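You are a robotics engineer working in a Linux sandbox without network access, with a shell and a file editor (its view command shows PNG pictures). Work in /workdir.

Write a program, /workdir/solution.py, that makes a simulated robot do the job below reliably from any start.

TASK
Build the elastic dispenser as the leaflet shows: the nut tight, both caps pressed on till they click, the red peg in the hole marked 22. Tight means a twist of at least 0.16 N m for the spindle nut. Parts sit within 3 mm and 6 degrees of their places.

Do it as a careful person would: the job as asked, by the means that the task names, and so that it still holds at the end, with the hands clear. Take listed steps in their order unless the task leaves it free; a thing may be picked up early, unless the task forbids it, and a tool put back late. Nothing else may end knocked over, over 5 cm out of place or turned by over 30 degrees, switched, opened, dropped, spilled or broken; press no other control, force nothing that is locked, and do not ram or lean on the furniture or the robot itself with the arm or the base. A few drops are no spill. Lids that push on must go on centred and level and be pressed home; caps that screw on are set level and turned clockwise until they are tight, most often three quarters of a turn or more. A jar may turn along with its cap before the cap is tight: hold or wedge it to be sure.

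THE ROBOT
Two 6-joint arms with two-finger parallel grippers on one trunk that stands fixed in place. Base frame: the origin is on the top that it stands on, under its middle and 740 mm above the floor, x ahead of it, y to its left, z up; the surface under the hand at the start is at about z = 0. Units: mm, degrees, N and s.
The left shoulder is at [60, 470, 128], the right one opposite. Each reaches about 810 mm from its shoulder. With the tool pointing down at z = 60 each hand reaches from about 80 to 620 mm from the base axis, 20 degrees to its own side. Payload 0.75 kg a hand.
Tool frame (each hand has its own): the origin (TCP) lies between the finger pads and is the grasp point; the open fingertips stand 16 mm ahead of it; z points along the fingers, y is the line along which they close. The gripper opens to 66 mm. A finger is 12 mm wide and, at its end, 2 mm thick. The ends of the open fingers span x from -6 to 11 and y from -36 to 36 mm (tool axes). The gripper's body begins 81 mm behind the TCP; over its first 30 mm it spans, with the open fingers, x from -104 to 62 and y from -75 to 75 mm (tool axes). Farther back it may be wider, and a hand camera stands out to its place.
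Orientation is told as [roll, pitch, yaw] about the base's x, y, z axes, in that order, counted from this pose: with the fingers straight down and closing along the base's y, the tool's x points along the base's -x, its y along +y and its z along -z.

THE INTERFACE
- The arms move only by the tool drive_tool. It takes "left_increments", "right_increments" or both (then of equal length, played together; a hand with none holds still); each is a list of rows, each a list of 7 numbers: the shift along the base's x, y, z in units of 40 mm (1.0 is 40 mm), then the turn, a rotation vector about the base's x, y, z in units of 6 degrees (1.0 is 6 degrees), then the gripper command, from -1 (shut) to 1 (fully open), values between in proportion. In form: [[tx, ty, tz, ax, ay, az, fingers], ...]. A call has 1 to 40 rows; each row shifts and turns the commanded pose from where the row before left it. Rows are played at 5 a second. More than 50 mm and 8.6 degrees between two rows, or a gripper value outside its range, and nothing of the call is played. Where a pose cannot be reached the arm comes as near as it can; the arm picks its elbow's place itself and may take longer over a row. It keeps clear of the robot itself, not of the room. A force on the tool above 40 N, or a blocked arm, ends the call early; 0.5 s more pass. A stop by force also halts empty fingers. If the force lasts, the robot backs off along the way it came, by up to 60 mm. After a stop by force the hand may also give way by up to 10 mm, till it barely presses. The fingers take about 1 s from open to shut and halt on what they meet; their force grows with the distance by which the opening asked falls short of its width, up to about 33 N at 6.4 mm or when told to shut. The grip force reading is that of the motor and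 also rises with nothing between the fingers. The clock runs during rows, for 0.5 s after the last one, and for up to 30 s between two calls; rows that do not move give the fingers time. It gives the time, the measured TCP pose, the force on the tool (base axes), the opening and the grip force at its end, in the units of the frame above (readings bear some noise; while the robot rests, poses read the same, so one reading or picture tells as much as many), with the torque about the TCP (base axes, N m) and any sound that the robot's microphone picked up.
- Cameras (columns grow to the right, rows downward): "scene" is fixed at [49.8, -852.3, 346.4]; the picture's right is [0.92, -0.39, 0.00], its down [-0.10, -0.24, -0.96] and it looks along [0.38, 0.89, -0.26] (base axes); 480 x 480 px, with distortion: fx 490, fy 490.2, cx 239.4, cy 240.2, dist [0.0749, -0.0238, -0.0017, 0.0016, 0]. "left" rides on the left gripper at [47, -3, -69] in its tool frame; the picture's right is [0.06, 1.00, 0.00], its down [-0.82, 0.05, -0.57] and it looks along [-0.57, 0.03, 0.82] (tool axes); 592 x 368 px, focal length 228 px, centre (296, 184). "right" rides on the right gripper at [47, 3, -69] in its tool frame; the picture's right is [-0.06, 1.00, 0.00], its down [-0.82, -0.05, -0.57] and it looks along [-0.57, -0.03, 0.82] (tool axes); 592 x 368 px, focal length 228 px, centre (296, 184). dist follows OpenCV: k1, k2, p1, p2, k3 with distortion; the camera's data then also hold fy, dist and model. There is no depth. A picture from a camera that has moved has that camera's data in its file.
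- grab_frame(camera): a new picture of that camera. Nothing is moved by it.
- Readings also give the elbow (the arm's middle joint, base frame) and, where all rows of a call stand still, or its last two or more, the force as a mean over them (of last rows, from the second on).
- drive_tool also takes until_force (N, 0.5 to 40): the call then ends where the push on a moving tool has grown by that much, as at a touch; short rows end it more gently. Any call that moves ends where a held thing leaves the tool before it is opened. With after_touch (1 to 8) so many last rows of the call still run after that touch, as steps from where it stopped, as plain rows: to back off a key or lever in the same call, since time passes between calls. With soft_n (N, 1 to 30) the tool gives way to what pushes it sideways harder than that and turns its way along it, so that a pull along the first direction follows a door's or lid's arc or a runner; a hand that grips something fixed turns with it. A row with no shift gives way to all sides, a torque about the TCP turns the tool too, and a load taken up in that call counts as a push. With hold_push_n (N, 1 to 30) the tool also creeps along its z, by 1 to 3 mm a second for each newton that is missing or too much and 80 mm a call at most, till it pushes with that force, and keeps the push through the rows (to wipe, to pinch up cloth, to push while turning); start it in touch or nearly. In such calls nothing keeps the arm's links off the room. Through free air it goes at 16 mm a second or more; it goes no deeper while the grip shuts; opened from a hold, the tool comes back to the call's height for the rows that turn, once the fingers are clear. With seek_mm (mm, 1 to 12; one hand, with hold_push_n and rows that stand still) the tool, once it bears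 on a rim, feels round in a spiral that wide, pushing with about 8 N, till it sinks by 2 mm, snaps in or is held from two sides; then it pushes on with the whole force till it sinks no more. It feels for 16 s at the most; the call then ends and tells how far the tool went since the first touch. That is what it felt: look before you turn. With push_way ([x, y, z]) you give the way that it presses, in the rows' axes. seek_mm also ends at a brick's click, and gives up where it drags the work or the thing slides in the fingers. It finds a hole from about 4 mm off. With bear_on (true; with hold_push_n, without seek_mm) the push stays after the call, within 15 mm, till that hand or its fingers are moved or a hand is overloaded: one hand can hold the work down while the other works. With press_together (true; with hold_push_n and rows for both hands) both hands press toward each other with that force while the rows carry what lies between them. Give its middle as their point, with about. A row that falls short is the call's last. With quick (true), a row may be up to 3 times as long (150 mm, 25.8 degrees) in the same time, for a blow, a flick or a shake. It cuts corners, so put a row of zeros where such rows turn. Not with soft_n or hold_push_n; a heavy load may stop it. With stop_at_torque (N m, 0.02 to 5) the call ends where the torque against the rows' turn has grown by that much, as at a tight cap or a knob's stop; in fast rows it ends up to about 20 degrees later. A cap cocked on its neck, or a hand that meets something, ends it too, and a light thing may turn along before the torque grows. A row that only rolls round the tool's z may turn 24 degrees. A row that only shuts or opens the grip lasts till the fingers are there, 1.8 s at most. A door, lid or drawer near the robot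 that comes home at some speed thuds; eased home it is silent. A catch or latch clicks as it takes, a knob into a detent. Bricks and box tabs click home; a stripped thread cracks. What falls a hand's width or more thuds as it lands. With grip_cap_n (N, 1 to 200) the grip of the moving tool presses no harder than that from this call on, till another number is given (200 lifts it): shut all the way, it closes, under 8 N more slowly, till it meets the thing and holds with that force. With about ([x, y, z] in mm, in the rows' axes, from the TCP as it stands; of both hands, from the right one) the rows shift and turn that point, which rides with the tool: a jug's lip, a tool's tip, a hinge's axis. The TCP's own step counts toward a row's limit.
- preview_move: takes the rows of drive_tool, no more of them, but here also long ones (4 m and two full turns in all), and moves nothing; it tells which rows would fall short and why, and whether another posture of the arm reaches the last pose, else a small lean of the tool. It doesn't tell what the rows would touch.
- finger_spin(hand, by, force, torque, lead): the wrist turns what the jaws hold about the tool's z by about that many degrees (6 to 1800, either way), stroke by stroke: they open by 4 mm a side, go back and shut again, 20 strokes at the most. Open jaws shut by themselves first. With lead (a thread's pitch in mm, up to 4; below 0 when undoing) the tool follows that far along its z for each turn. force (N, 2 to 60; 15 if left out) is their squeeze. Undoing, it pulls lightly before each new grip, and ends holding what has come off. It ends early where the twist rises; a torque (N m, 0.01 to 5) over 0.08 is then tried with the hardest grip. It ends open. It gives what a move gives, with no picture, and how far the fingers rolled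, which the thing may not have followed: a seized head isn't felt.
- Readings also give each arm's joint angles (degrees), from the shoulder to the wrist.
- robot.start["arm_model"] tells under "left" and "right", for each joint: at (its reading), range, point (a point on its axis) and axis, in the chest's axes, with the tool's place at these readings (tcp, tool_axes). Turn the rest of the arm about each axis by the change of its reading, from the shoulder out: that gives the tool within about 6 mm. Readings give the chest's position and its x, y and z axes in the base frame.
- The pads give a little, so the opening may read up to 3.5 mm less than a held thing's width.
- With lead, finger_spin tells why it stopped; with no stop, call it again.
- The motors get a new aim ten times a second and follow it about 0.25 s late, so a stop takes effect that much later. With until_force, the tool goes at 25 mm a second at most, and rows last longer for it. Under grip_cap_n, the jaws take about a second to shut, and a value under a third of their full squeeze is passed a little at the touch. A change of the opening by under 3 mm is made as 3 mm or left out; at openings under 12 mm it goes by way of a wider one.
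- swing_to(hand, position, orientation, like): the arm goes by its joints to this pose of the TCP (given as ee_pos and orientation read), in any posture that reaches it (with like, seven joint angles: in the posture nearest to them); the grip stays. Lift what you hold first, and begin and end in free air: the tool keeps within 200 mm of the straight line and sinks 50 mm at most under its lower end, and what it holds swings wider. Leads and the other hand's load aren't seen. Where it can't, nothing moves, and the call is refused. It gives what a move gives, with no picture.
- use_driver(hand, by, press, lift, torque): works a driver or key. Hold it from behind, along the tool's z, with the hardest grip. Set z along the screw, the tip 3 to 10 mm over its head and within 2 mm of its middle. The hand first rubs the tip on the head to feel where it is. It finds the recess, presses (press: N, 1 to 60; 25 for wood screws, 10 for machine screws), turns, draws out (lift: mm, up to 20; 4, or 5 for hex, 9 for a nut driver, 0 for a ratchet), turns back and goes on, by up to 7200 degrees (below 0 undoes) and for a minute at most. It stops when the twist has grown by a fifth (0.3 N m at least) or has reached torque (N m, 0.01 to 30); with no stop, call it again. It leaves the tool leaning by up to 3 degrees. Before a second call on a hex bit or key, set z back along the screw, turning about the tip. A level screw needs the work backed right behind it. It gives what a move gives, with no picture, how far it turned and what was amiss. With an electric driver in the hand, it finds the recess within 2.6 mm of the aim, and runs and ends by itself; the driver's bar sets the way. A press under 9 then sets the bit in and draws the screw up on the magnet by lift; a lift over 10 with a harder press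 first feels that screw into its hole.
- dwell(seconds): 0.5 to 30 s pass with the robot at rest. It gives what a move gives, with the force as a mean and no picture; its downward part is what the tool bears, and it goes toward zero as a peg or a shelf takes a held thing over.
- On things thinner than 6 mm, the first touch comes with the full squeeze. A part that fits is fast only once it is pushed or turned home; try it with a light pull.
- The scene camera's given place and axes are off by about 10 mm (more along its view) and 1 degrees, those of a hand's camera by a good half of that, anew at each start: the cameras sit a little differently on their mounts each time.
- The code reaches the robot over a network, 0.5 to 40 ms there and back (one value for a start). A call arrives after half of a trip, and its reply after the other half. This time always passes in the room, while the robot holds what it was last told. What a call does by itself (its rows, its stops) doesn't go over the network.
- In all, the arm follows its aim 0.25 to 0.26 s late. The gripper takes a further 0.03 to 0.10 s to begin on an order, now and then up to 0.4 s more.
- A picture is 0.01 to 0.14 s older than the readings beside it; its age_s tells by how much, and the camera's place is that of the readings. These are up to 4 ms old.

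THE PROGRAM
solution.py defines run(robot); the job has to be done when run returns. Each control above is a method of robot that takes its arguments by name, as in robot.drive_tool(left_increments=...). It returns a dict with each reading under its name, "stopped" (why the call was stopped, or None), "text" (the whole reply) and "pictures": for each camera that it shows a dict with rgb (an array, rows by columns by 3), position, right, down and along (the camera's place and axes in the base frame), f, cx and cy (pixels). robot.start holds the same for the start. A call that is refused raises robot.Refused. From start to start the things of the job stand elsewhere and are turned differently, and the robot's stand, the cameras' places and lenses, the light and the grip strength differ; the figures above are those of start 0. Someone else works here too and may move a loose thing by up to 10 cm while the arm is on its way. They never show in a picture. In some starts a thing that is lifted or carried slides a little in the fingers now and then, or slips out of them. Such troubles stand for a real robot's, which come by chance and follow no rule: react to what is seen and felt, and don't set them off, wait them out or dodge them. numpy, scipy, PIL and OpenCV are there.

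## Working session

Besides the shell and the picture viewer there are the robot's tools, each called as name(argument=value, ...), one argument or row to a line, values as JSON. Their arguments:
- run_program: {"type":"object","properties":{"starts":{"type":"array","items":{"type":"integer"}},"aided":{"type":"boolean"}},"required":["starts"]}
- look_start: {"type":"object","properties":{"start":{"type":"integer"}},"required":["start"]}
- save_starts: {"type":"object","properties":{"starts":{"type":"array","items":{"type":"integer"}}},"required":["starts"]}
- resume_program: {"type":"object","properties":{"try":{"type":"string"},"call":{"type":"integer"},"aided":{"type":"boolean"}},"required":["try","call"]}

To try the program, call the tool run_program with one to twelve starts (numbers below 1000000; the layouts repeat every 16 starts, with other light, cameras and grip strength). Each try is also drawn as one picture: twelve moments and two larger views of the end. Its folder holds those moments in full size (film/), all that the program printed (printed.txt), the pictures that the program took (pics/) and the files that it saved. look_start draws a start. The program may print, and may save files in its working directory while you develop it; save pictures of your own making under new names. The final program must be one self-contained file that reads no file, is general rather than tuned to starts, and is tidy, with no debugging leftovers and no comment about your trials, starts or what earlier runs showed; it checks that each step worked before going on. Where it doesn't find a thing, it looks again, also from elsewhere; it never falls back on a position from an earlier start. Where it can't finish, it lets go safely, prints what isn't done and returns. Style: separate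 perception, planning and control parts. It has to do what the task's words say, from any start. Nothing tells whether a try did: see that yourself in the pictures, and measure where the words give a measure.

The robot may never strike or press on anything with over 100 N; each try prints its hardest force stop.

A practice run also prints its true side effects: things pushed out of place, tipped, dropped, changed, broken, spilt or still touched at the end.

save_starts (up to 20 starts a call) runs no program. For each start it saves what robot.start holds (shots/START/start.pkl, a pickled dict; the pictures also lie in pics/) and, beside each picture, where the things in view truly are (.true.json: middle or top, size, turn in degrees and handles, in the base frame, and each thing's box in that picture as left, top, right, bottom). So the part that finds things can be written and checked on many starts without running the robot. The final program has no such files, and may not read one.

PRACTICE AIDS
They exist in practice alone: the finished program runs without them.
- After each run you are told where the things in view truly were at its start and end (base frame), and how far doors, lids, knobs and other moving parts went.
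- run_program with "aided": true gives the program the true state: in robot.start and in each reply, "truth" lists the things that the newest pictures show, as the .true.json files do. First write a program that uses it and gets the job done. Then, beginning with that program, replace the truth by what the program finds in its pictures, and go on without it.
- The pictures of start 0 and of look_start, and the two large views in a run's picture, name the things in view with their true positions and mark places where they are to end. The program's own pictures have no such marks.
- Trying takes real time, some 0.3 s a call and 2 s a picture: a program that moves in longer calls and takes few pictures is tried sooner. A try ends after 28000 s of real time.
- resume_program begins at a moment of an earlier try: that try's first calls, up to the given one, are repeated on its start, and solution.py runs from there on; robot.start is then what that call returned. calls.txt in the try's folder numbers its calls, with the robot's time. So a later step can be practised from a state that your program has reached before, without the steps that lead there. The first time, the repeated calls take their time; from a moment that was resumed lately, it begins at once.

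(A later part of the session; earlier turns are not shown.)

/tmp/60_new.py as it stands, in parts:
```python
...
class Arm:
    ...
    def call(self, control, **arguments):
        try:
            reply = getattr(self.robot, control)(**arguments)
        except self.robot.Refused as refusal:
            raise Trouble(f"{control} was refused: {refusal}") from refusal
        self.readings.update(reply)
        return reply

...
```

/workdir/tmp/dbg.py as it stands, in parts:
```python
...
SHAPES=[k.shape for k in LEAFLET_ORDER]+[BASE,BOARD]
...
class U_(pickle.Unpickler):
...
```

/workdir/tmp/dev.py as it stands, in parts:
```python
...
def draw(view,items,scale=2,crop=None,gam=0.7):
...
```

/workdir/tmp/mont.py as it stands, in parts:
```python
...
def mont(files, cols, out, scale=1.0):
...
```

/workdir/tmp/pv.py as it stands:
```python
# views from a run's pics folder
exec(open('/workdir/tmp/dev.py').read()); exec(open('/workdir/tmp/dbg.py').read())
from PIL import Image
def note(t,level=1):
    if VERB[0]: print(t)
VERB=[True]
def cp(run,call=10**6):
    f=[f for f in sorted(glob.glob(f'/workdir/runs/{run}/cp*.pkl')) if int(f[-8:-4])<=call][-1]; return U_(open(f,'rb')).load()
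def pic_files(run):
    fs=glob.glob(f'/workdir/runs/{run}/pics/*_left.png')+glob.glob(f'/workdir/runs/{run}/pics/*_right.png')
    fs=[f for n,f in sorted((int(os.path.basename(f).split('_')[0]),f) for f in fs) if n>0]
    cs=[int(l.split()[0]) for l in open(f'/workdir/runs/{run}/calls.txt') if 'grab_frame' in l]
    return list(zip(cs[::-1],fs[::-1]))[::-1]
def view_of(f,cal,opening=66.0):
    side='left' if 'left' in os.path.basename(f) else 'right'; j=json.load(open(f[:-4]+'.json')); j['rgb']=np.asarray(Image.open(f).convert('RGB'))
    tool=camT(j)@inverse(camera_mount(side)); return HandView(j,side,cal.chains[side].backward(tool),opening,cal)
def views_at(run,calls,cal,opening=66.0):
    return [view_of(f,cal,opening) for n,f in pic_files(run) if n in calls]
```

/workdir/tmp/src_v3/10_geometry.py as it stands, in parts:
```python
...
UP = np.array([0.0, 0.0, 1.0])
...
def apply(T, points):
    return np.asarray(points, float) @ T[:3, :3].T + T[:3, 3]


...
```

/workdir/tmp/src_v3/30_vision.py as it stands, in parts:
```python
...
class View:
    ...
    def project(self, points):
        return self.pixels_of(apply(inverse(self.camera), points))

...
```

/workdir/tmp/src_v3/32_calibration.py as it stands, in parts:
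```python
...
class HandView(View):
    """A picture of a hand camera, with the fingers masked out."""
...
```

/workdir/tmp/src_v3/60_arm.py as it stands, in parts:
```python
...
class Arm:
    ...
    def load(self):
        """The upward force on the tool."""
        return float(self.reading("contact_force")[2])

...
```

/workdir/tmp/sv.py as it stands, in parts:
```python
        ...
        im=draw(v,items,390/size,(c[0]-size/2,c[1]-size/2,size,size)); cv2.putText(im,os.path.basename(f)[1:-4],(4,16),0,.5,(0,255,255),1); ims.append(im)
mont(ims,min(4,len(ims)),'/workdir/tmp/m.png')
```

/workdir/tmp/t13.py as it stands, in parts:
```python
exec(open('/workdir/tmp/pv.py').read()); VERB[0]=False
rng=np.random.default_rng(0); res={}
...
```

run_program(
  starts=[160,164,168,170,171,173,174,175],
)

```text
start 160: the program ran to its end; ended at 1458 s after 821 calls; force stops 0; side effects: none; picture: runs/028_start160/film.png
truly, at the start (base frame, mm): dispenser base middle [354.0, 21.0, 49.0], turned -90.0 degrees; brake washer middle [494.0, 156.0, 23.0], turned -90.0 degrees; reel turntable middle [203.0, 261.0, 33.0], turned 77.0 degrees; elastic roll middle [498.0, 324.0, 29.0], turned -114.0 degrees; reel cover middle [456.0, -335.0, 22.0], turned 14.0 degrees; guide roller middle [486.0, -175.0, 24.0], turned -4.0 degrees; guide roller middle [426.0, 208.0, 24.0], turned -87.0 degrees; guide roller middle [478.0, -132.0, 24.0], turned -94.0 degrees; bridge plate middle [255.0, -233.0, 27.0], turned -90.0 degrees; length peg middle [529.0, 70.0, 30.0], turned -141.0 degrees; spindle nut middle [378.0, -206.0, 20.0], turned -179.0 degrees; pin cap middle [312.0, -338.0, 21.0], turned 111.0 degrees; pin cap middle [320.0, -242.0,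 21.0], turned -32.0 degrees; dispenser kit board middle [479.0, 21.0, 14.0], turned -90.0 degrees; red scrunchie middle [360.0, 464.0, 14.0], its own corners [[337.0, 480.0, 14.0], [340.0, 444.0, 13.0], [384.0, 446.0, 13.0], [383.0, 480.0, 14.0]], 71% lying open; ribbon reel middle [450.0, 464.0, 15.0], turned -90.0 degrees
truly, at the end (base frame, mm): dispenser base middle [352.0, 22.0, 49.0], turned -89.0 degrees; reel turntable middle [369.0, 112.0, 52.0], turned 89.0 degrees; elastic roll middle [368.0, 112.0, 53.0], turned -43.0 degrees; reel cover middle [368.0, 112.0, 59.0], turned 16.0 degrees; guide roller middle [386.0, -53.0, 38.0], turned 68.0 degrees; guide roller middle [364.0, -83.0, 38.0], turned -124.0 degrees; guide roller middle [364.0, -23.0, 38.0], turned -77.0 degrees; bridge plate middle [375.0, -52.0, 53.0], turned -90.0 degrees; length peg middle [299.0, -63.0, 45.0], turned -169.0 degrees; spindle nut middle [369.0, 112.0, 83.0], turned 165.0 degrees; pin cap middle [365.0, -83.0, 65.0], turned 133.0 degrees; pin cap middle [364.0, -23.0, 65.0], turned -21.0 degrees; teal scrunchie middle [235.0, -408.0, 14.0], its own corners [[222.0, -383.0, 15.0], [211.0, -425.0, 13.0], [255.0, -428.0, 13.0], [248.0, -382.0, 14.0]], 71% lying open; brown hair claw middle [235.0, -492.0, 19.0], turned -82.0 degrees; small dish middle [235.0, -450.0, 5.0], turned -90.0 degrees; red scrunchie middle [360.0, 464.0, 14.0], its own corners [[337.0, 480.0, 14.0], [340.0, 444.0, 13.0], [384.0, 446.0, 13.0], [383.0, 480.0, 14.0]], 71% lying open
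END left 0

start 164: the program ran to its end; ended at 1648 s after 885 calls; force stops 0; side effects: none; picture: runs/028_start164/film.png
truly, at the start (base frame, mm): dispenser base middle [336.0, 47.0, 49.0], turned -73.0 degrees; brake washer middle [500.0, 165.0, 23.0], turned -90.0 degrees; reel turntable middle [259.0, 317.0, 33.0], turned -118.0 degrees; elastic roll middle [492.0, 343.0, 29.0], turned 41.0 degrees; reel cover middle [503.0, -275.0, 22.0], turned 143.0 degrees; guide roller middle [432.0, -151.0, 24.0], turned 39.0 degrees; guide roller middle [500.0, 37.0, 24.0], turned -90.0 degrees; guide roller middle [504.0, -132.0, 24.0], turned -173.0 degrees; bridge plate middle [263.0, -225.0, 27.0], turned -90.0 degrees; length peg middle [483.0, 109.0, 30.0], turned -52.0 degrees; spindle nut middle [371.0, -329.0, 20.0], turned 57.0 degrees; pin cap middle [312.0, -360.0, 9.0], turned 146.0 degrees; pin cap middle [362.0, -230.0, 21.0], turned -166.0 degrees; dispenser kit board middle [485.0, 30.0, 14.0], turned -90.0 degrees; dispenser leaflet middle [669.0, 30.0, 145.0], turned -90.0 degrees; red scrunchie middle [360.0, 464.0, 14.0], its own corners [[337.0, 480.0, 14.0], [340.0, 444.0, 13.0], [384.0, 446.0, 13.0], [383.0, 480.0, 14.0]], 71% lying open
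truly, at the end (base frame, mm): dispenser base middle [336.0, 47.0, 49.0], turned -73.0 degrees; reel turntable middle [327.0, 139.0, 52.0], turned -129.0 degrees; elastic roll middle [326.0, 138.0, 53.0], turned 10.0 degrees; reel cover middle [326.0, 138.0, 59.0], turned 141.0 degrees; guide roller middle [391.0, -15.0, 38.0], turned 97.0 degrees; guide roller middle [361.0, 8.0, 38.0], turned -104.0 degrees; guide roller middle [379.0, -50.0, 38.0], turned -176.0 degrees; bridge plate middle [380.0, -17.0, 53.0], turned -73.0 degrees; length peg middle [311.0, -50.0, 45.0], turned -73.0 degrees; spindle nut middle [326.0, 138.0, 83.0], turned 31.0 degrees; pin cap middle [379.0, -50.0, 65.0], turned -156.0 degrees; pin cap middle [361.0, 8.0, 65.0], turned -147.0 degrees; teal scrunchie middle [235.0, -408.0, 14.0], its own corners [[222.0, -383.0, 15.0], [211.0, -425.0, 13.0], [255.0, -428.0, 13.0], [248.0, -382.0, 14.0]], 71% lying open; brown hair claw middle [235.0, -492.0, 19.0], turned -82.0 degrees; small dish middle [235.0, -450.0, 5.0], turned -90.0 degrees; red scrunchie middle [360.0, 464.0, 14.0], its own corners [[337.0, 480.0, 14.0], [340.0, 444.0, 13.0], [384.0, 446.0, 13.0], [383.0, 480.0, 14.0]], 71% lying open
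END left 0

start 168: the program ran to its end; ended at 1488 s after 829 calls; force stops 0; side effects: none; picture: runs/028_start168/film.png
truly, at the start (base frame, mm): dispenser base middle [360.0, -20.0, 49.0], turned -90.0 degrees; brake washer middle [500.0, 115.0, 23.0], turned -90.0 degrees; reel turntable middle [247.0, 281.0, 33.0], turned -49.0 degrees; elastic roll middle [446.0, 265.0, 29.0], turned 28.0 degrees; reel cover middle [468.0, -304.0, 22.0], turned 170.0 degrees; guide roller middle [490.0, 58.0, 24.0], turned 88.0 degrees; guide roller middle [327.0, 177.0, 24.0], turned -24.0 degrees; guide roller middle [469.0, -60.0, 24.0], turned 151.0 degrees; bridge plate middle [263.0, -275.0, 27.0], turned -90.0 degrees; length peg middle [518.0, -66.0, 30.0], turned -44.0 degrees; spindle nut middle [325.0, -257.0, 20.0], turned 89.0 degrees; pin cap middle [308.0, -329.0, 21.0], turned -73.0 degrees; pin cap middle [305.0, -397.0, 9.0], turned -112.0 degrees; dispenser kit board middle [485.0, -20.0, 14.0], turned -90.0 degrees; red scrunchie middle [360.0, 414.0, 14.0], its own corners [[337.0, 430.0, 14.0], [340.0, 394.0, 13.0], [384.0, 396.0, 13.0], [383.0, 430.0, 14.0]], 71% lying open; dispenser leaflet middle [669.0, -20.0, 145.0], turned -90.0 degrees
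truly, at the end (base frame, mm): dispenser base middle [360.0, -20.0, 49.0], turned -90.0 degrees; reel turntable middle [378.0, 70.0, 52.0], turned 11.0 degrees; elastic roll middle [377.0, 71.0, 53.0], turned 11.0 degrees; reel cover middle [377.0, 72.0, 59.0], turned -100.0 degrees; guide roller middle [394.0, -95.0, 38.0], turned 98.0 degrees; guide roller middle [371.0, -125.0, 38.0], turned -63.0 degrees; guide roller middle [372.0, -64.0, 38.0], turned -158.0 degrees; bridge plate middle [382.0, -95.0, 53.0], turned -90.0 degrees; length peg middle [307.0, -105.0, 45.0], turned -24.0 degrees; spindle nut middle [377.0, 70.0, 83.0], turned 24.0 degrees; pin cap middle [372.0, -65.0, 65.0], turned -60.0 degrees; pin cap middle [372.0, -125.0, 65.0], turned -141.0 degrees; teal scrunchie middle [235.0, -458.0, 14.0], its own corners [[222.0, -433.0, 15.0], [211.0, -475.0, 13.0], [255.0, -478.0, 13.0], [248.0, -432.0, 14.0]], 71% lying open; small dish middle [235.0, -500.0, 5.0], turned -90.0 degrees; brown hair claw middle [235.0, -542.0, 19.0], turned -82.0 degrees; red scrunchie middle [360.0, 414.0, 14.0], its own corners [[337.0, 430.0, 14.0], [340.0, 394.0, 13.0], [384.0, 396.0, 13.0], [383.0, 430.0, 14.0]], 71% lying open
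END left 0

start 170: the program ran to its end; ended at 1390 s after 794 calls; force stops 0; side effects: none; picture: runs/028_start170/film.png
truly, at the start (base frame, mm): dispenser base middle [359.0, 20.0, 49.0], turned -89.0 degrees; brake washer middle [497.0, 157.0, 23.0], turned -89.0 degrees; reel turntable middle [263.0, 289.0, 33.0], turned 87.0 degrees; elastic roll middle [476.0, 314.0, 29.0], turned -10.0 degrees; reel cover middle [486.0, -249.0, 22.0], turned 31.0 degrees; guide roller middle [490.0, 24.0, 24.0], turned 147.0 degrees; guide roller middle [469.0, -141.0, 24.0], turned -60.0 degrees; guide roller middle [472.0, -51.0, 24.0], turned -177.0 degrees; bridge plate middle [265.0, -236.0, 27.0], turned -89.0 degrees; length peg middle [538.0, -120.0, 30.0], turned 103.0 degrees; spindle nut middle [365.0, -333.0, 20.0], turned 108.0 degrees; pin cap middle [311.0, -188.0, 21.0], turned 159.0 degrees; pin cap middle [333.0, -266.0, 21.0], turned -154.0 degrees; dispenser kit board middle [484.0, 22.0, 14.0], turned -89.0 degrees; teal scrunchie middle [235.0, -408.0, 14.0], its own corners [[222.0, -383.0, 15.0], [211.0, -425.0, 13.0], [255.0, -428.0, 13.0], [248.0, -382.0, 14.0]], 71% lying open; dispenser leaflet middle [667.0, 24.0, 145.0], turned -89.0 degrees
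truly, at the end (base frame, mm): dispenser base middle [357.0, 21.0, 49.0], turned -89.0 degrees; reel turntable middle [373.0, 111.0, 52.0], turned 79.0 degrees; elastic roll middle [372.0, 111.0, 53.0], turned -37.0 degrees; reel cover middle [372.0, 110.0, 59.0], turned 103.0 degrees; guide roller middle [372.0, -84.0, 38.0], turned 179.0 degrees; guide roller middle [393.0, -53.0, 38.0], turned -9.0 degrees; guide roller middle [370.0, -24.0, 38.0], turned -136.0 degrees; bridge plate middle [381.0, -54.0, 53.0], turned -89.0 degrees; length peg middle [307.0, -66.0, 45.0], turned 135.0 degrees; spindle nut middle [373.0, 111.0, 83.0], turned 121.0 degrees; pin cap middle [370.0, -24.0, 66.0], turned 162.0 degrees; pin cap middle [372.0, -84.0, 65.0], turned -143.0 degrees; teal scrunchie middle [235.0, -408.0, 14.0], its own corners [[222.0, -383.0, 15.0], [211.0, -425.0, 13.0], [255.0, -428.0, 13.0], [248.0, -382.0, 14.0]], 71% lying open; brown hair claw middle [235.0, -492.0, 19.0], turned -82.0 degrees; small dish middle [235.0, -450.0, 5.0], turned -90.0 degrees; red scrunchie middle [360.0, 464.0, 14.0], its own corners [[337.0, 480.0, 14.0], [340.0, 444.0, 13.0], [384.0, 446.0, 13.0], [383.0, 480.0, 14.0]], 71% lying open
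END left 0

start 171: the program ran to its end; ended at 1494 s after 837 calls; force stops 0; side effects: none; picture: runs/028_start171/film.png
truly, at the start (base frame, mm): dispenser base middle [351.0, -25.0, 49.0], turned -91.0 degrees; brake washer middle [494.0, 107.0, 23.0], turned -91.0 degrees; reel turntable middle [278.0, 255.0, 33.0], turned -103.0 degrees; elastic roll middle [447.0, 268.0, 29.0], turned 92.0 degrees; reel cover middle [504.0, -336.0, 22.0], turned 93.0 degrees; guide roller middle [489.0, 164.0, 24.0], turned 179.0 degrees; guide roller middle [524.0, -203.0, 24.0], turned 144.0 degrees; guide roller middle [519.0, -68.0, 24.0], turned 153.0 degrees; bridge plate middle [249.0, -278.0, 27.0], turned -91.0 degrees; length peg middle [498.0, -112.0, 30.0], turned 92.0 degrees; spindle nut middle [335.0, -271.0, 20.0], turned 138.0 degrees; pin cap middle [307.0, -357.0, 21.0], turned -70.0 degrees; pin cap middle [345.0, -378.0, 21.0], turned -133.0 degrees; dispenser kit board middle [476.0, -27.0, 14.0], turned -91.0 degrees; teal scrunchie middle [235.0, -458.0, 14.0], its own corners [[223.0, -433.0, 15.0], [211.0, -475.0, 13.0], [255.0, -478.0, 13.0], [248.0, -432.0, 14.0]], 71% lying open; dispenser leaflet middle [660.0, -31.0, 145.0], turned -91.0 degrees
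truly, at the end (base frame, mm): dispenser base middle [351.0, -24.0, 49.0], turned -91.0 degrees; reel turntable middle [371.0, 65.0, 52.0], turned -125.0 degrees; elastic roll middle [371.0, 66.0, 53.0], turned 72.0 degrees; reel cover middle [371.0, 66.0, 59.0], turned 132.0 degrees; guide roller middle [361.0, -130.0, 38.0], turned 119.0 degrees; guide roller middle [383.0, -100.0, 38.0], turned 143.0 degrees; guide roller middle [362.0, -70.0, 38.0], turned -148.0 degrees; bridge plate middle [373.0, -99.0, 53.0], turned -91.0 degrees; length peg middle [296.0, -108.0, 45.0], turned 100.0 degrees; spindle nut middle [370.0, 65.0, 83.0], turned 162.0 degrees; pin cap middle [362.0, -69.0, 65.0], turned -38.0 degrees; pin cap middle [361.0, -129.0, 65.0], turned -94.0 degrees; teal scrunchie middle [235.0, -458.0, 14.0], its own corners [[223.0, -433.0, 15.0], [211.0, -475.0, 13.0], [255.0, -478.0, 13.0], [248.0, -432.0, 14.0]], 71% lying open; small dish middle [235.0, -500.0, 5.0], turned -90.0 degrees; brown hair claw middle [235.0, -542.0, 19.0], turned -82.0 degrees; red scrunchie middle [360.0, 414.0, 14.0], its own corners [[337.0, 430.0, 14.0], [340.0, 394.0, 13.0], [384.0, 397.0, 13.0], [383.0, 430.0, 14.0]], 71% lying open
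reel cover: the reel cover is not where it was
END left 0

start 173: the program ran to its end; ended at 1576 s after 880 calls; force stops 0; side effects: none; picture: runs/028_start173/film.png
truly, at the start (base frame, mm): dispenser base middle [360.0, -20.0, 49.0], turned -90.0 degrees; brake washer middle [500.0, 115.0, 23.0], turned -90.0 degrees; reel turntable middle [248.0, 246.0, 33.0], turned 145.0 degrees; elastic roll middle [443.0, 326.0, 29.0], turned 91.0 degrees; reel cover middle [527.0, -336.0, 22.0], turned 83.0 degrees; guide roller middle [490.0, -75.0, 24.0], turned 130.0 degrees; guide roller middle [481.0, -25.0, 24.0], turned 5.0 degrees; guide roller middle [536.0, 47.0, 24.0], turned -19.0 degrees; bridge plate middle [263.0, -275.0, 27.0], turned -90.0 degrees; length peg middle [449.0, -225.0, 30.0], turned -43.0 degrees; spindle nut middle [343.0, -226.0, 20.0], turned -90.0 degrees; pin cap middle [336.0, -287.0, 21.0], turned 115.0 degrees; pin cap middle [322.0, -321.0, 21.0], turned -38.0 degrees; dispenser kit board middle [485.0, -20.0, 14.0], turned -90.0 degrees; dispenser leaflet middle [669.0, -20.0, 145.0], turned -90.0 degrees; teal scrunchie middle [235.0, -458.0, 14.0], its own corners [[222.0, -433.0, 15.0], [211.0, -475.0, 13.0], [255.0, -478.0, 13.0], [248.0, -432.0, 14.0]], 71% lying open
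truly, at the end (base frame, mm): dispenser base middle [360.0, -20.0, 49.0], turned -90.0 degrees; reel turntable middle [378.0, 70.0, 52.0], turned 144.0 degrees; elastic roll middle [378.0, 71.0, 53.0], turned 122.0 degrees; reel cover middle [377.0, 70.0, 59.0], turned 133.0 degrees; guide roller middle [371.0, -64.0, 38.0], turned 54.0 degrees; guide roller middle [372.0, -125.0, 38.0], turned -100.0 degrees; bridge plate middle [382.0, -94.0, 53.0], turned -90.0 degrees; length peg middle [307.0, -104.0, 45.0], turned -13.0 degrees; spindle nut middle [378.0, 70.0, 83.0], turned -139.0 degrees; pin cap middle [372.0, -65.0, 65.0], turned 130.0 degrees; pin cap middle [372.0, -125.0, 65.0], turned -14.0 degrees; teal scrunchie middle [235.0, -458.0, 14.0], its own corners [[222.0, -433.0, 15.0], [211.0, -475.0, 13.0], [255.0, -478.0, 13.0], [248.0, -432.0, 14.0]], 71% lying open; small dish middle [235.0, -500.0, 5.0], turned -90.0 degrees; brown hair claw middle [235.0, -542.0, 19.0], turned -82.0 degrees; red scrunchie middle [360.0, 414.0, 14.0], its own corners [[337.0, 430.0, 14.0], [340.0, 394.0, 13.0], [384.0, 396.0, 13.0], [383.0, 430.0, 14.0]], 71% lying open; pink hair claw middle [360.0, 496.0, 19.0], turned -90.0 degrees
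guide roller: the guide roller is not where it was
pin cap: the right arm was stopped: stopped in row 6 (right hand): the held thing left the tool; the commanded pose is now the measured one
END left 0

start 174: the program ran to its end; ended at 1608 s after 913 calls; force stops 0; side effects: none; picture: runs/028_start174/film.png
truly, at the start (base frame, mm): dispenser base middle [360.0, 30.0, 49.0], turned -90.0 degrees; brake washer middle [500.0, 165.0, 23.0], turned -90.0 degrees; reel turntable middle [249.0, 367.0, 33.0], turned -122.0 degrees; elastic roll middle [399.0, 306.0, 29.0], turned 14.0 degrees; reel cover middle [439.0, -287.0, 22.0], turned 172.0 degrees; guide roller middle [500.0, 95.0, 24.0], turned -90.0 degrees; guide roller middle [483.0, 20.0, 24.0], turned 92.0 degrees; guide roller middle [508.0, -46.0, 24.0], turned 12.0 degrees; bridge plate middle [263.0, -225.0, 27.0], turned -90.0 degrees; length peg middle [460.0, -149.0, 30.0], turned -12.0 degrees; spindle nut middle [355.0, -170.0, 20.0], turned -90.0 degrees; pin cap middle [309.0, -266.0, 21.0], turned -109.0 degrees; pin cap middle [345.0, -266.0, 21.0], turned 43.0 degrees; dispenser kit board middle [485.0, 30.0, 14.0], turned -90.0 degrees; dispenser leaflet middle [669.0, 30.0, 145.0], turned -90.0 degrees; teal scrunchie middle [235.0, -408.0, 14.0], its own corners [[222.0, -383.0, 15.0], [211.0, -425.0, 13.0], [255.0, -428.0, 13.0], [248.0, -382.0, 14.0]], 71% lying open
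truly, at the end (base frame, mm): dispenser base middle [359.0, 31.0, 49.0], turned -90.0 degrees; reel turntable middle [377.0, 121.0, 52.0], turned -142.0 degrees; elastic roll middle [376.0, 122.0, 53.0], turned -5.0 degrees; reel cover middle [377.0, 122.0, 59.0], turned 162.0 degrees; guide roller middle [372.0, -74.0, 38.0], turned -140.0 degrees; guide roller middle [372.0, -14.0, 38.0], turned 82.0 degrees; guide roller middle [394.0, -44.0, 38.0], turned 47.0 degrees; bridge plate middle [382.0, -45.0, 53.0], turned -90.0 degrees; length peg middle [307.0, -54.0, 45.0], turned 10.0 degrees; spindle nut middle [377.0, 121.0, 83.0], turned -149.0 degrees; pin cap middle [372.0, -74.0, 65.0], turned -60.0 degrees; pin cap middle [372.0, -14.0, 65.0], turned 65.0 degrees; teal scrunchie middle [235.0, -408.0, 14.0], its own corners [[222.0, -383.0, 15.0], [211.0, -425.0, 13.0], [255.0, -428.0, 13.0], [248.0, -382.0, 14.0]], 71% lying open; small dish middle [235.0, -450.0, 5.0], turned -90.0 degrees; brown hair claw middle [235.0, -492.0, 19.0], turned -82.0 degrees; red scrunchie middle [360.0, 464.0, 14.0], its own corners [[337.0, 480.0, 14.0], [340.0, 444.0, 13.0], [384.0, 446.0, 13.0], [383.0, 480.0, 14.0]], 71% lying open
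reel cover: the left arm was stopped: stopped in row 6 (left hand): the held thing left the tool; the commanded pose is now the measured one
END left 0

start 175: the program ran to its end; ended at 1529 s after 834 calls; force stops 0; side effects: none; picture: runs/028_start175/film.png
truly, at the start (base frame, mm): dispenser base middle [356.0, -30.0, 49.0], turned -91.0 degrees; brake washer middle [499.0, 102.0, 23.0], turned -91.0 degrees; reel turntable middle [279.0, 270.0, 33.0], turned -79.0 degrees; elastic roll middle [416.0, 261.0, 29.0], turned -80.0 degrees; reel cover middle [431.0, -320.0, 22.0], turned 91.0 degrees; guide roller middle [413.0, 147.0, 24.0], turned 89.0 degrees; guide roller middle [401.0, -225.0, 24.0], turned -26.0 degrees; guide roller middle [522.0, -126.0, 24.0], turned -7.0 degrees; bridge plate middle [253.0, -282.0, 27.0], turned -91.0 degrees; length peg middle [494.0, -233.0, 30.0], turned 17.0 degrees; spindle nut middle [326.0, -279.0, 20.0], turned 33.0 degrees; pin cap middle [315.0, -400.0, 9.0], turned 37.0 degrees; pin cap middle [325.0, -365.0, 21.0], turned -18.0 degrees; dispenser kit board middle [481.0, -32.0, 14.0], turned -91.0 degrees; dispenser leaflet middle [664.0, -37.0, 145.0], turned -91.0 degrees; teal scrunchie middle [235.0, -458.0, 14.0], its own corners [[222.0, -433.0, 15.0], [211.0, -475.0, 13.0], [255.0, -478.0, 13.0], [248.0, -432.0, 14.0]], 71% lying open
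truly, at the end (base frame, mm): dispenser base middle [355.0, -30.0, 49.0], turned -91.0 degrees; reel turntable middle [375.0, 59.0, 52.0], turned -169.0 degrees; elastic roll middle [374.0, 59.0, 53.0], turned -111.0 degrees; reel cover middle [374.0, 59.0, 59.0], turned 168.0 degrees; guide roller middle [365.0, -136.0, 38.0], turned 107.0 degrees; guide roller middle [366.0, -76.0, 38.0], turned 21.0 degrees; guide roller middle [388.0, -106.0, 38.0], turned 11.0 degrees; bridge plate middle [377.0, -106.0, 53.0], turned -92.0 degrees; length peg middle [301.0, -114.0, 45.0], turned 54.0 degrees; spindle nut middle [375.0, 60.0, 83.0], turned 28.0 degrees; pin cap middle [365.0, -135.0, 65.0], turned -5.0 degrees; pin cap middle [366.0, -75.0, 65.0], turned 10.0 degrees; teal scrunchie middle [235.0, -458.0, 14.0], its own corners [[222.0, -433.0, 15.0], [211.0, -475.0, 13.0], [255.0, -478.0, 13.0], [248.0, -432.0, 14.0]], 71% lying open; small dish middle [235.0, -500.0, 5.0], turned -90.0 degrees; brown hair claw middle [235.0, -542.0, 19.0], turned -82.0 degrees; red scrunchie middle [360.0, 414.0, 14.0], its own corners [[337.0, 430.0, 14.0], [340.0, 394.0, 13.0], [384.0, 396.0, 13.0], [383.0, 430.0, 14.0]], 71% lying open
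elastic roll: the left arm was stopped: stopped in row 6 (left hand): the held thing left the tool; the commanded pose is now the measured one
END left 0
```

```bash
cd /workdir && cat > tmp/sm.py <<'EOF'
import sys,re,glob
for d in sorted(sum((glob.glob(f'/workdir/runs/{a}*') for a in sys.argv[1:]),[])):
    L=open(d+'/dbg.txt').read().splitlines()
    tw=[float(re.search(r'twist (\S+)',l)[1]) for l in L if ' q6 ' in l][-3:]
    seats=[(m[1],float(m[2]),float(m[3])) for l in L for m in [re.search(r'seat (\w+)\[.*m(\S+) \[.* (\S+?) *\]$',l)] if m]
    last={}
    for k,m,h in seats: last[k]=h
    f=lambda pat:[float(m[1]) for l in L for m in [re.search(pat,l)] if m]
    big=max([abs(float(x)) for l in L for m in [re.search(r'F\[(.*?)\]',l)] if m for x in m[1].split()])
    print(d.split('/')[-1],'twist',tw,'snaps',sum('snap' in l for l in L),'sounds',set(re.findall(r"heard: (\w+)",' '.join(L)))-{'snap'},'miss',sum(' missed' in l for l in L),'hov',sum(' hover [' in l for l in L),'relay',sum('final False' in l for l in L),
      f"| minmerit seat {min(m for k,m,h in seats):.2f} insp {min([x for x in f(r'inspect .*m(\S+)$') if x>0]):.2f} above {min([x for x in f(r'above .*m(\S+) moved') if x>0]):.2f} fing {min(f(r'in fingers s(\S+)')):.2f} base {min(f(r'base near s(\S+)')):.2f} | h {max(last.values()):.1f} F{big:.0f} cpu {f(r'cpu (\d+)')[-1]:.0f}")
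    for l in L:
        if 'TROUBLE' in l: print('     ',l[:110])
EOF
python tmp/sm.py 027 028
```

```text
027_start129 twist [0.24, 0.27, 0.29] snaps 2 sounds set() miss 0 hov 14 relay 4 | minmerit seat 0.74 insp 0.84 above 0.88 fing 0.76 base 0.71 | h 0.7 F18 cpu 263
      716 TROUBLE the right arm was stopped: stopped in row 28 (right hand): the held thing left the tool; the comma
027_start134 twist [0.25, 0.27, 0.29] snaps 2 sounds set() miss 0 hov 19 relay 1 | minmerit seat 0.78 insp 0.84 above 0.80 fing 0.74 base 0.63 | h 0.5 F25 cpu 185
      517 TROUBLE the guide roller could not be held level
027_start137 twist [0.25, 0.27, 0.3] snaps 2 sounds set() miss 0 hov 12 relay 2 | minmerit seat 0.72 insp 0.87 above 0.89 fing 0.77 base 0.74 | h 0.5 F17 cpu 165
027_start146 twist [0.29, 0.31, 0.31] snaps 2 sounds set() miss 0 hov 12 relay 0 | minmerit seat 0.69 insp 0.83 above 0.85 fing 0.75 base 0.63 | h 0.7 F19 cpu 168
028_start160 twist [0.22, 0.27, 0.31] snaps 2 sounds set() miss 0 hov 15 relay 2 | minmerit seat 0.72 insp 0.89 above 0.85 fing 0.81 base 0.68 | h -0.2 F17 cpu 192
028_start164 twist [0.21, 0.26, 0.31] snaps 2 sounds set() miss 1 hov 14 relay 4 | minmerit seat 0.63 insp 0.87 above 0.79 fing 0.74 base 0.75 | h 0.4 F18 cpu 259
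028_start168 twist [0.3, 0.25, 0.26] snaps 2 sounds set() miss 1 hov 14 relay 1 | minmerit seat 0.75 insp 0.84 above 0.86 fing 0.76 base 0.58 | h 0.3 F19 cpu 183
028_start170 twist [0.26, 0.27, 0.32] snaps 2 sounds set() miss 0 hov 14 relay 1 | minmerit seat 0.64 insp 0.84 above 0.78 fing 0.76 base 0.61 | h 1.1 F18 cpu 187
028_start171 twist [0.22, 0.32, 0.26] snaps 2 sounds set() miss 0 hov 13 relay 1 | minmerit seat 0.75 insp 0.89 above 0.83 fing 0.73 base 0.68 | h 0.1 F17 cpu 203
      181 TROUBLE the reel cover is not where it was
028_start173 twist [0.23, 0.29, 0.28] snaps 2 sounds set() miss 0 hov 12 relay 1 | minmerit seat 0.66 insp 0.87 above 0.90 fing 0.82 base 0.73 | h 0.4 F19 cpu 193
      570 TROUBLE the guide roller is not where it was
      735 TROUBLE the right arm was stopped: stopped in row 6 (right hand): the held thing left the tool; the comman
028_start174 twist [0.26, 0.26, 0.32] snaps 2 sounds set() miss 0 hov 20 relay 2 | minmerit seat 0.70 insp 0.87 above 0.84 fing 0.77 base 0.66 | h 0.6 F17 cpu 212
      251 TROUBLE the left arm was stopped: stopped in row 6 (left hand): the held thing left the tool; the commande
028_start175 twist [0.27, 0.28, 0.32] snaps 2 sounds set() miss 0 hov 14 relay 1 | minmerit seat 0.67 insp 0.84 above 0.86 fing 0.71 base 0.47 | h 0.8 F21 cpu 205
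      150 TROUBLE the left arm was stopped: stopped in row 6 (left hand): the held thing left the tool; the commande
```

```bash
cd /workdir && grep -H "seat .*m0\.\(6\|7[0-4]\)" runs/02[78]*/dbg.txt | cut -c6-100; echo; grep -H -A1 "base near s0\.\([0-6]\|7[0-4]\)" runs/02[78]*/dbg.txt | grep -v "^--" | cut -c6-100 | paste - - | sed 's/\/dbg.txt//g' | cut -c1-150 | head -40; echo; grep -H "fingers s0\.7[0-7]" runs/02[78]*/dbg.txt | cut -c6-100 | head -30
```

```text
027_start129/dbg.txt:135 seat turntable[381 118  53]t0m0.74 [-0.4  0.1  0.3]
027_start137/dbg.txt:134 seat turntable[369 141  53]t1m0.74 [0.2 0.5 0.2]
027_start137/dbg.txt:500 seat nut[360 144  82]t0m0.72 [0.1 0.4 0.2]
027_start146/dbg.txt:133 seat turntable[359  87  53]t0m0.69 [0.3 0.2 0.3]
027_start146/dbg.txt:447 seat nut[354  90  82]t0m0.73 [0.1 0.5 0.4]
028_start160/dbg.txt:139 seat turntable[372 114  52]t1m0.72 [-0.1  0.7 -0.4]
028_start164/dbg.txt:137 seat turntable[324 138  53]t1m0.63 [0.1 0.7 0.4]
028_start170/dbg.txt:136 seat turntable[375 111  53]t0m0.65 [-0.4  0.   0.3]
028_start170/dbg.txt:685 seat cap[370 -23  62]t0m0.64 [ 0.2 -0.5 -2.2]
028_start173/dbg.txt:134 seat turntable[377  67  52]t0m0.66 [ 0.5  0.5 -0.1]
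028_start174/dbg.txt:171 seat turntable[378 120  53]t0m0.70 [ 0.  -0.4  0.2]
028_start175/dbg.txt:135 seat turntable[384  56  53]t0m0.67 [0.3 0.5 0. ]

027_start129:597   base near s0.71 n317 d[ 0.3 -0.3 -0.1]	027_start129-597 seat roller[375 -77  37]t0m1.11 [-0.3 -0.2 -0.6]
027_start134:601   base near s0.67 n233 d[ 0.1  0.1 -0.3]	027_start134-601 seat roller[372 -12  38]t1m1.07 [-0.2  0.3  0.2]
027_start134:639   base near s0.63 n275 d[ 0.1 -0.1 -0.3]	027_start134-639 seat roller[393 -41  38]t1m1.03 [-0.3  0.4 -0.1]
027_start134:678   base near s0.66 n298 d[ 0.5 -0.2 -0.1]	027_start134-678 seat roller[371 -72  38]t0m1.09 [ 0.2  0.1 -0.4]
027_start134:737   base near s0.67 n171 d[ 0.1 -0.7  0.2]	027_start134-737 seat cap[371 -11  65]t0m0.90 [-0.3 -0.1  0.6]
027_start134:762   base near s0.64 n160 d[ 0.2 -0.4 -0.1]	027_start134-762 seat cap[371 -11  66]t0m0.92 [0.1 0.  1.3]
027_start137:292   base near s0.74 n274 d[ 0.3 -0.3  0. ]	027_start137-292 seat nut[368 142  89]t0m1.06 [-0.1  0.   7.5]
027_start146:487   base near s0.69 n285 d[ 0.3 -0.1  0.1]	027_start146-487 seat roller[356 -44  38]t1m1.01 [-0.5  0.1  0.1]
027_start146:526   base near s0.70 n265 d[ 0.   0.2 -0.6]	027_start146-526 seat roller[380 -73  38]t1m1.01 [-0.3 -0.1  0.4]
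027_start146:564   base near s0.63 n297 d[-0.2  0.1  0.2]	027_start146-564 seat roller[ 360 -104   38]t0m1.05 [-0.2 -0.2 -0. ]
027_start146:594   base near s0.63 n274 d[-0.  -0.1 -0.2]	027_start146-594 seat plate[369 -74  52]t1m0.99 [ 0.6 -0.2 -0.6]
027_start146:649   base near s0.72 n197 d[ 0.1 -0.3  0.4]	027_start146-649 seat cap[356 -44  65]t0m0.87 [-0.7  0.1  0.6]
027_start146:681   base near s0.66 n282 d[ 0.1 -0.3  0.2]	027_start146-681 seat cap[ 360 -104   65]t0m0.90 [-0.1  0.   0.7]
027_start146:701   base near s0.64 n276 d[0.5 0.1 0.2]	027_start146-701 seat cap[ 360 -104   64]t0m0.90 [-0.2  0.4 -0. ]
028_start160:97   base near s0.68 n287 d[-0.4 -0.2 -0.1]	028_start160-97 seat washer[371 114  29]t1m0.99 [-0.3 -0.7 -0.2]
028_start160:156   base near s0.73 n54 d[ 0.1  0.2 -0.3]	028_start160-156 hover [-0.8  1.2 60.9] lean 0.7 yaw 0.0
028_start160:629   base near s0.68 n297 d[ 0.4 -0.4 -0. ]	028_start160-629 seat roller[367 -79  37]t1m1.11 [-0.4 -0.3 -0.6]
028_start168:199   base near s0.58 n11 d[ 0.4 -0.1 -0.4]	028_start168-199 hover [-0.  -2.  47.6] lean 1.2 yaw 0.0
028_start168:528   base near s0.62 n213 d[ 0.2  0.7 -0.5]	028_start168-528 seat roller[378 -62  37]t1m1.06 [-1.   0.3 -0.5]
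028_start168:635   base near s0.72 n306 d[-0.1  0.2 -0.5]	028_start168-635 seat roller[ 378 -122   38]t0m0.97 [-0.3 -0.1  0.2]
028_start168:666   base near s0.70 n261 d[ 0.8  1.3 -0.1]	028_start168-666 seat plate[388 -94  52]t1m1.00 [ 0.6 -0.6 -0.4]
028_start168:747   base near s0.70 n256 d[ 0.1  0.5 -0.2]	028_start168-747 seat cap[ 378 -122   66]t0m0.84 [-0.2 -0.1  1.1]
028_start168:767   base near s0.69 n256 d[ 0.2  0.9 -0.1]	028_start168-767 seat cap[ 378 -123   65]t0m0.83 [-0.1  0.   0.1]
028_start170:194   base near s0.61 n11 d[-0.3  0.3  0.1]	028_start170-194 hover [-2.3 -0.6 40.6] lean 0.2 yaw 0.0
028_start170:564   base near s0.72 n203 d[-0.5  0.2 -0.2]	028_start170-564 seat roller[392 -54  38]t0m1.00 [ 0.3 -0.4  0.2]
028_start170:715   base near s0.71 n238 d[-0.1  0.3  0. ]	028_start170-715 seat cap[371 -84  66]t0m0.90 [-0.4  0.   1.3]
028_start170:735   base near s0.71 n242 d[-0.1  0.3 -0.1]	028_start170-735 seat cap[372 -84  65]t1m0.88 [-0.2  0.1  0.2]
028_start171:92   base near s0.72 n286 d[-0.1 -0.2 -0.2]	028_start171-92 seat washer[373  64  29]t1m0.99 [ 0.  -0.1 -0.2]
028_start171:541   base near s0.68 n228 d[0.  0.2 0.2]	028_start171-541 seat roller[365 -71  38]t0m1.10 [ 0.2  0.2 -0.3]
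028_start171:640   base near s0.72 n305 d[0.3 0.1 0.1]	028_start171-640 seat roller[ 364 -131   37]t0m1.11 [ 0.1  0.4 -0.7]
028_start173:671   base near s0.73 n281 d[-0.2  0.1  0.1]	028_start173-671 seat plate[379 -96  52]t0m0.99 [-0.6 -0.3 -0.7]
028_start174:667   base near s0.66 n276 d[-0.3  0.1 -0.4]	028_start174-667 seat roller[396 -43  38]t1m1.06 [-0.3  0.6  0.3]
028_start175:91   base near s0.73 n306 d[ 0.1  0.1 -0.3]	028_start175-91 seat washer[384  57  28]t1m0.97 [-0.4  0.5 -0.7]
028_start175:243   base near s0.69 n18 d[ 0.3  0.2 -0.1]	028_start175-243 hover [-2.1 -2.5 41.9] lean 0.6 yaw 0.0
028_start175:543   base near s0.55 n185 d[0.3 0.5 0.2]	028_start175-543 seat roller[373 -79  38]t1m1.11 [-0.2  0.1  0.3]
028_start175:643   base near s0.65 n268 d[ 0.2 -0.  -0. ]	028_start175-643 seat roller[ 371 -139   38]t0m1.06 [ 0.3 -0.1  0.2]
028_start175:674   base near s0.64 n229 d[ 0.2  0.4 -0.1]	028_start175-674 seat plate[ 383 -109   52]t0m1.00 [-0.3  0.4 -0.1]
028_start175:705   base near s0.48 n123 d[-0.2  0.1 -0. ]	028_start175-705 seat cap[373 -79  65]t0m0.89 [ 0.  -0.1  0.9]
028_start175:724   base near s0.47 n120 d[ 0.6 -0.  -0. ]	028_start175-724 seat cap[373 -79  65]t0m0.92 [0.2 0.5 1. ]
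028_start175:755   base near s0.62 n223 d[0.5 0.1 0.1]	028_start175-755 seat cap[ 371 -138   66]t0m0.93 [-0.5  0.2  1.6]

027_start129/dbg.txt:694   in fingers s0.76 n34 turn[-0.1 -3.  -0. ] shift[-0.3 -0.1 -1.7]
027_start134/dbg.txt:508   in fingers s0.74 n57 turn[-0.1 -4.2  0. ] shift[-2.2 -0.  -0.8]
027_start137/dbg.txt:518   in fingers s0.77 n65 turn[ 0. -0. -0.] shift[-0.3 -0.1 -0.2]
027_start146/dbg.txt:504   in fingers s0.75 n64 turn[ 0.3  0.2 -0.2] shift[ 0.  -0.1 -0.2]
028_start164/dbg.txt:221   in fingers s0.74 n188 turn[ 0.1  0.1 -0.1] shift[-0.2  0.1 -0.5]
028_start164/dbg.txt:260   in fingers s0.76 n92 turn[-0.5 -4.3 -0.1] shift[-1.6  0.  -1. ]
028_start168/dbg.txt:219   in fingers s0.77 n152 turn[-0.4  1.4  0.4] shift[ 0.5  0.2 -0.1]
028_start168/dbg.txt:522   in fingers s0.76 n34 turn[-0.1 -0.1  0. ] shift[-0.1 -0.   0. ]
028_start170/dbg.txt:521   in fingers s0.76 n38 turn[-0.2 -0.   0.1] shift[-0.1 -0.   0.1]
028_start170/dbg.txt:558   in fingers s0.76 n35 turn[-0.2 -2.1 -0. ] shift[-1.1  0.   0.6]
028_start171/dbg.txt:231   in fingers s0.73 n183 turn[ 0.1 -0.3  0. ] shift[-0.  -0.2 -0.6]
028_start171/dbg.txt:234   in fingers s0.75 n185 turn[-0.1 -0.   0.1] shift[ 0. -0.  0.]
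028_start174/dbg.txt:229   in fingers s0.77 n205 turn[-0.   0.2 -0. ] shift[ 0.  -0.1 -0.4]
028_start175/dbg.txt:240   in fingers s0.71 n176 turn[ 0.  -0.3  0. ] shift[-0.2 -0.4 -0.9]
028_start175/dbg.txt:243   in fingers s0.74 n184 turn[-0.1  0.   0. ] shift[ 0. -0.  0.]
028_start175/dbg.txt:260   in fingers s0.76 n166 turn[-0.2  0.9  0.1] shift[ 0.3  0.1 -0.1]
```

```bash
cd /workdir && export OMP_NUM_THREADS=1 OPENBLAS_NUM_THREADS=1 && cat > tmp/kv2.py <<'EOF'
# kv2.py size cols run:call[:idx] ... : kept pictures at these calls
exec(open('/workdir/tmp/pv.py').read())
size,cols=int(sys.argv[1]),int(sys.argv[2]); ims=[]
for a in sys.argv[3:]:
    run,c,*idx=a.split(':'); c=int(c); run=glob.glob(f'/workdir/runs/*_start{run}')[-1].split('/')[-1] if '_' not in run else run
    fs=sorted(glob.glob(f'/workdir/runs/{run}/cp*.pkl')); job=U_(open(([f for f in fs if int(f[-8:-4])<=c and int(f[-8:-4])>0] or fs[1:2])[-1],'rb')).load()[0]
    for k,f in enumerate(sorted(glob.glob(f'/workdir/runs/{run}/k{c:04d}_*.pkl'),key=os.path.getmtime)):
        if idx and str(k) not in idx: continue
        pic,side,q,w,items=pickle.load(open(f,'rb')); v=HandView(pic,side,q,w,job.lookout.calibration); items=[(SHAPES[i],T) for i,T in items]
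        p=v.project(apply(items[0][1],items[0][0].height/2*UP)) if items else np.array([296,170])
        im=draw(v,items,390/size,(p[0]-size/2,p[1]-size/2,size,size)) if size else draw(v,items,1.2)
        cv2.putText(im,a,(4,16),0,.5,(0,255,255),1); ims.append(im)
mont(ims,min(cols,len(ims)),'/workdir/tmp/m.png')
EOF
python tmp/kv2.py 0 2 175:705 146:564 164:137
```

```text
(no output)
```

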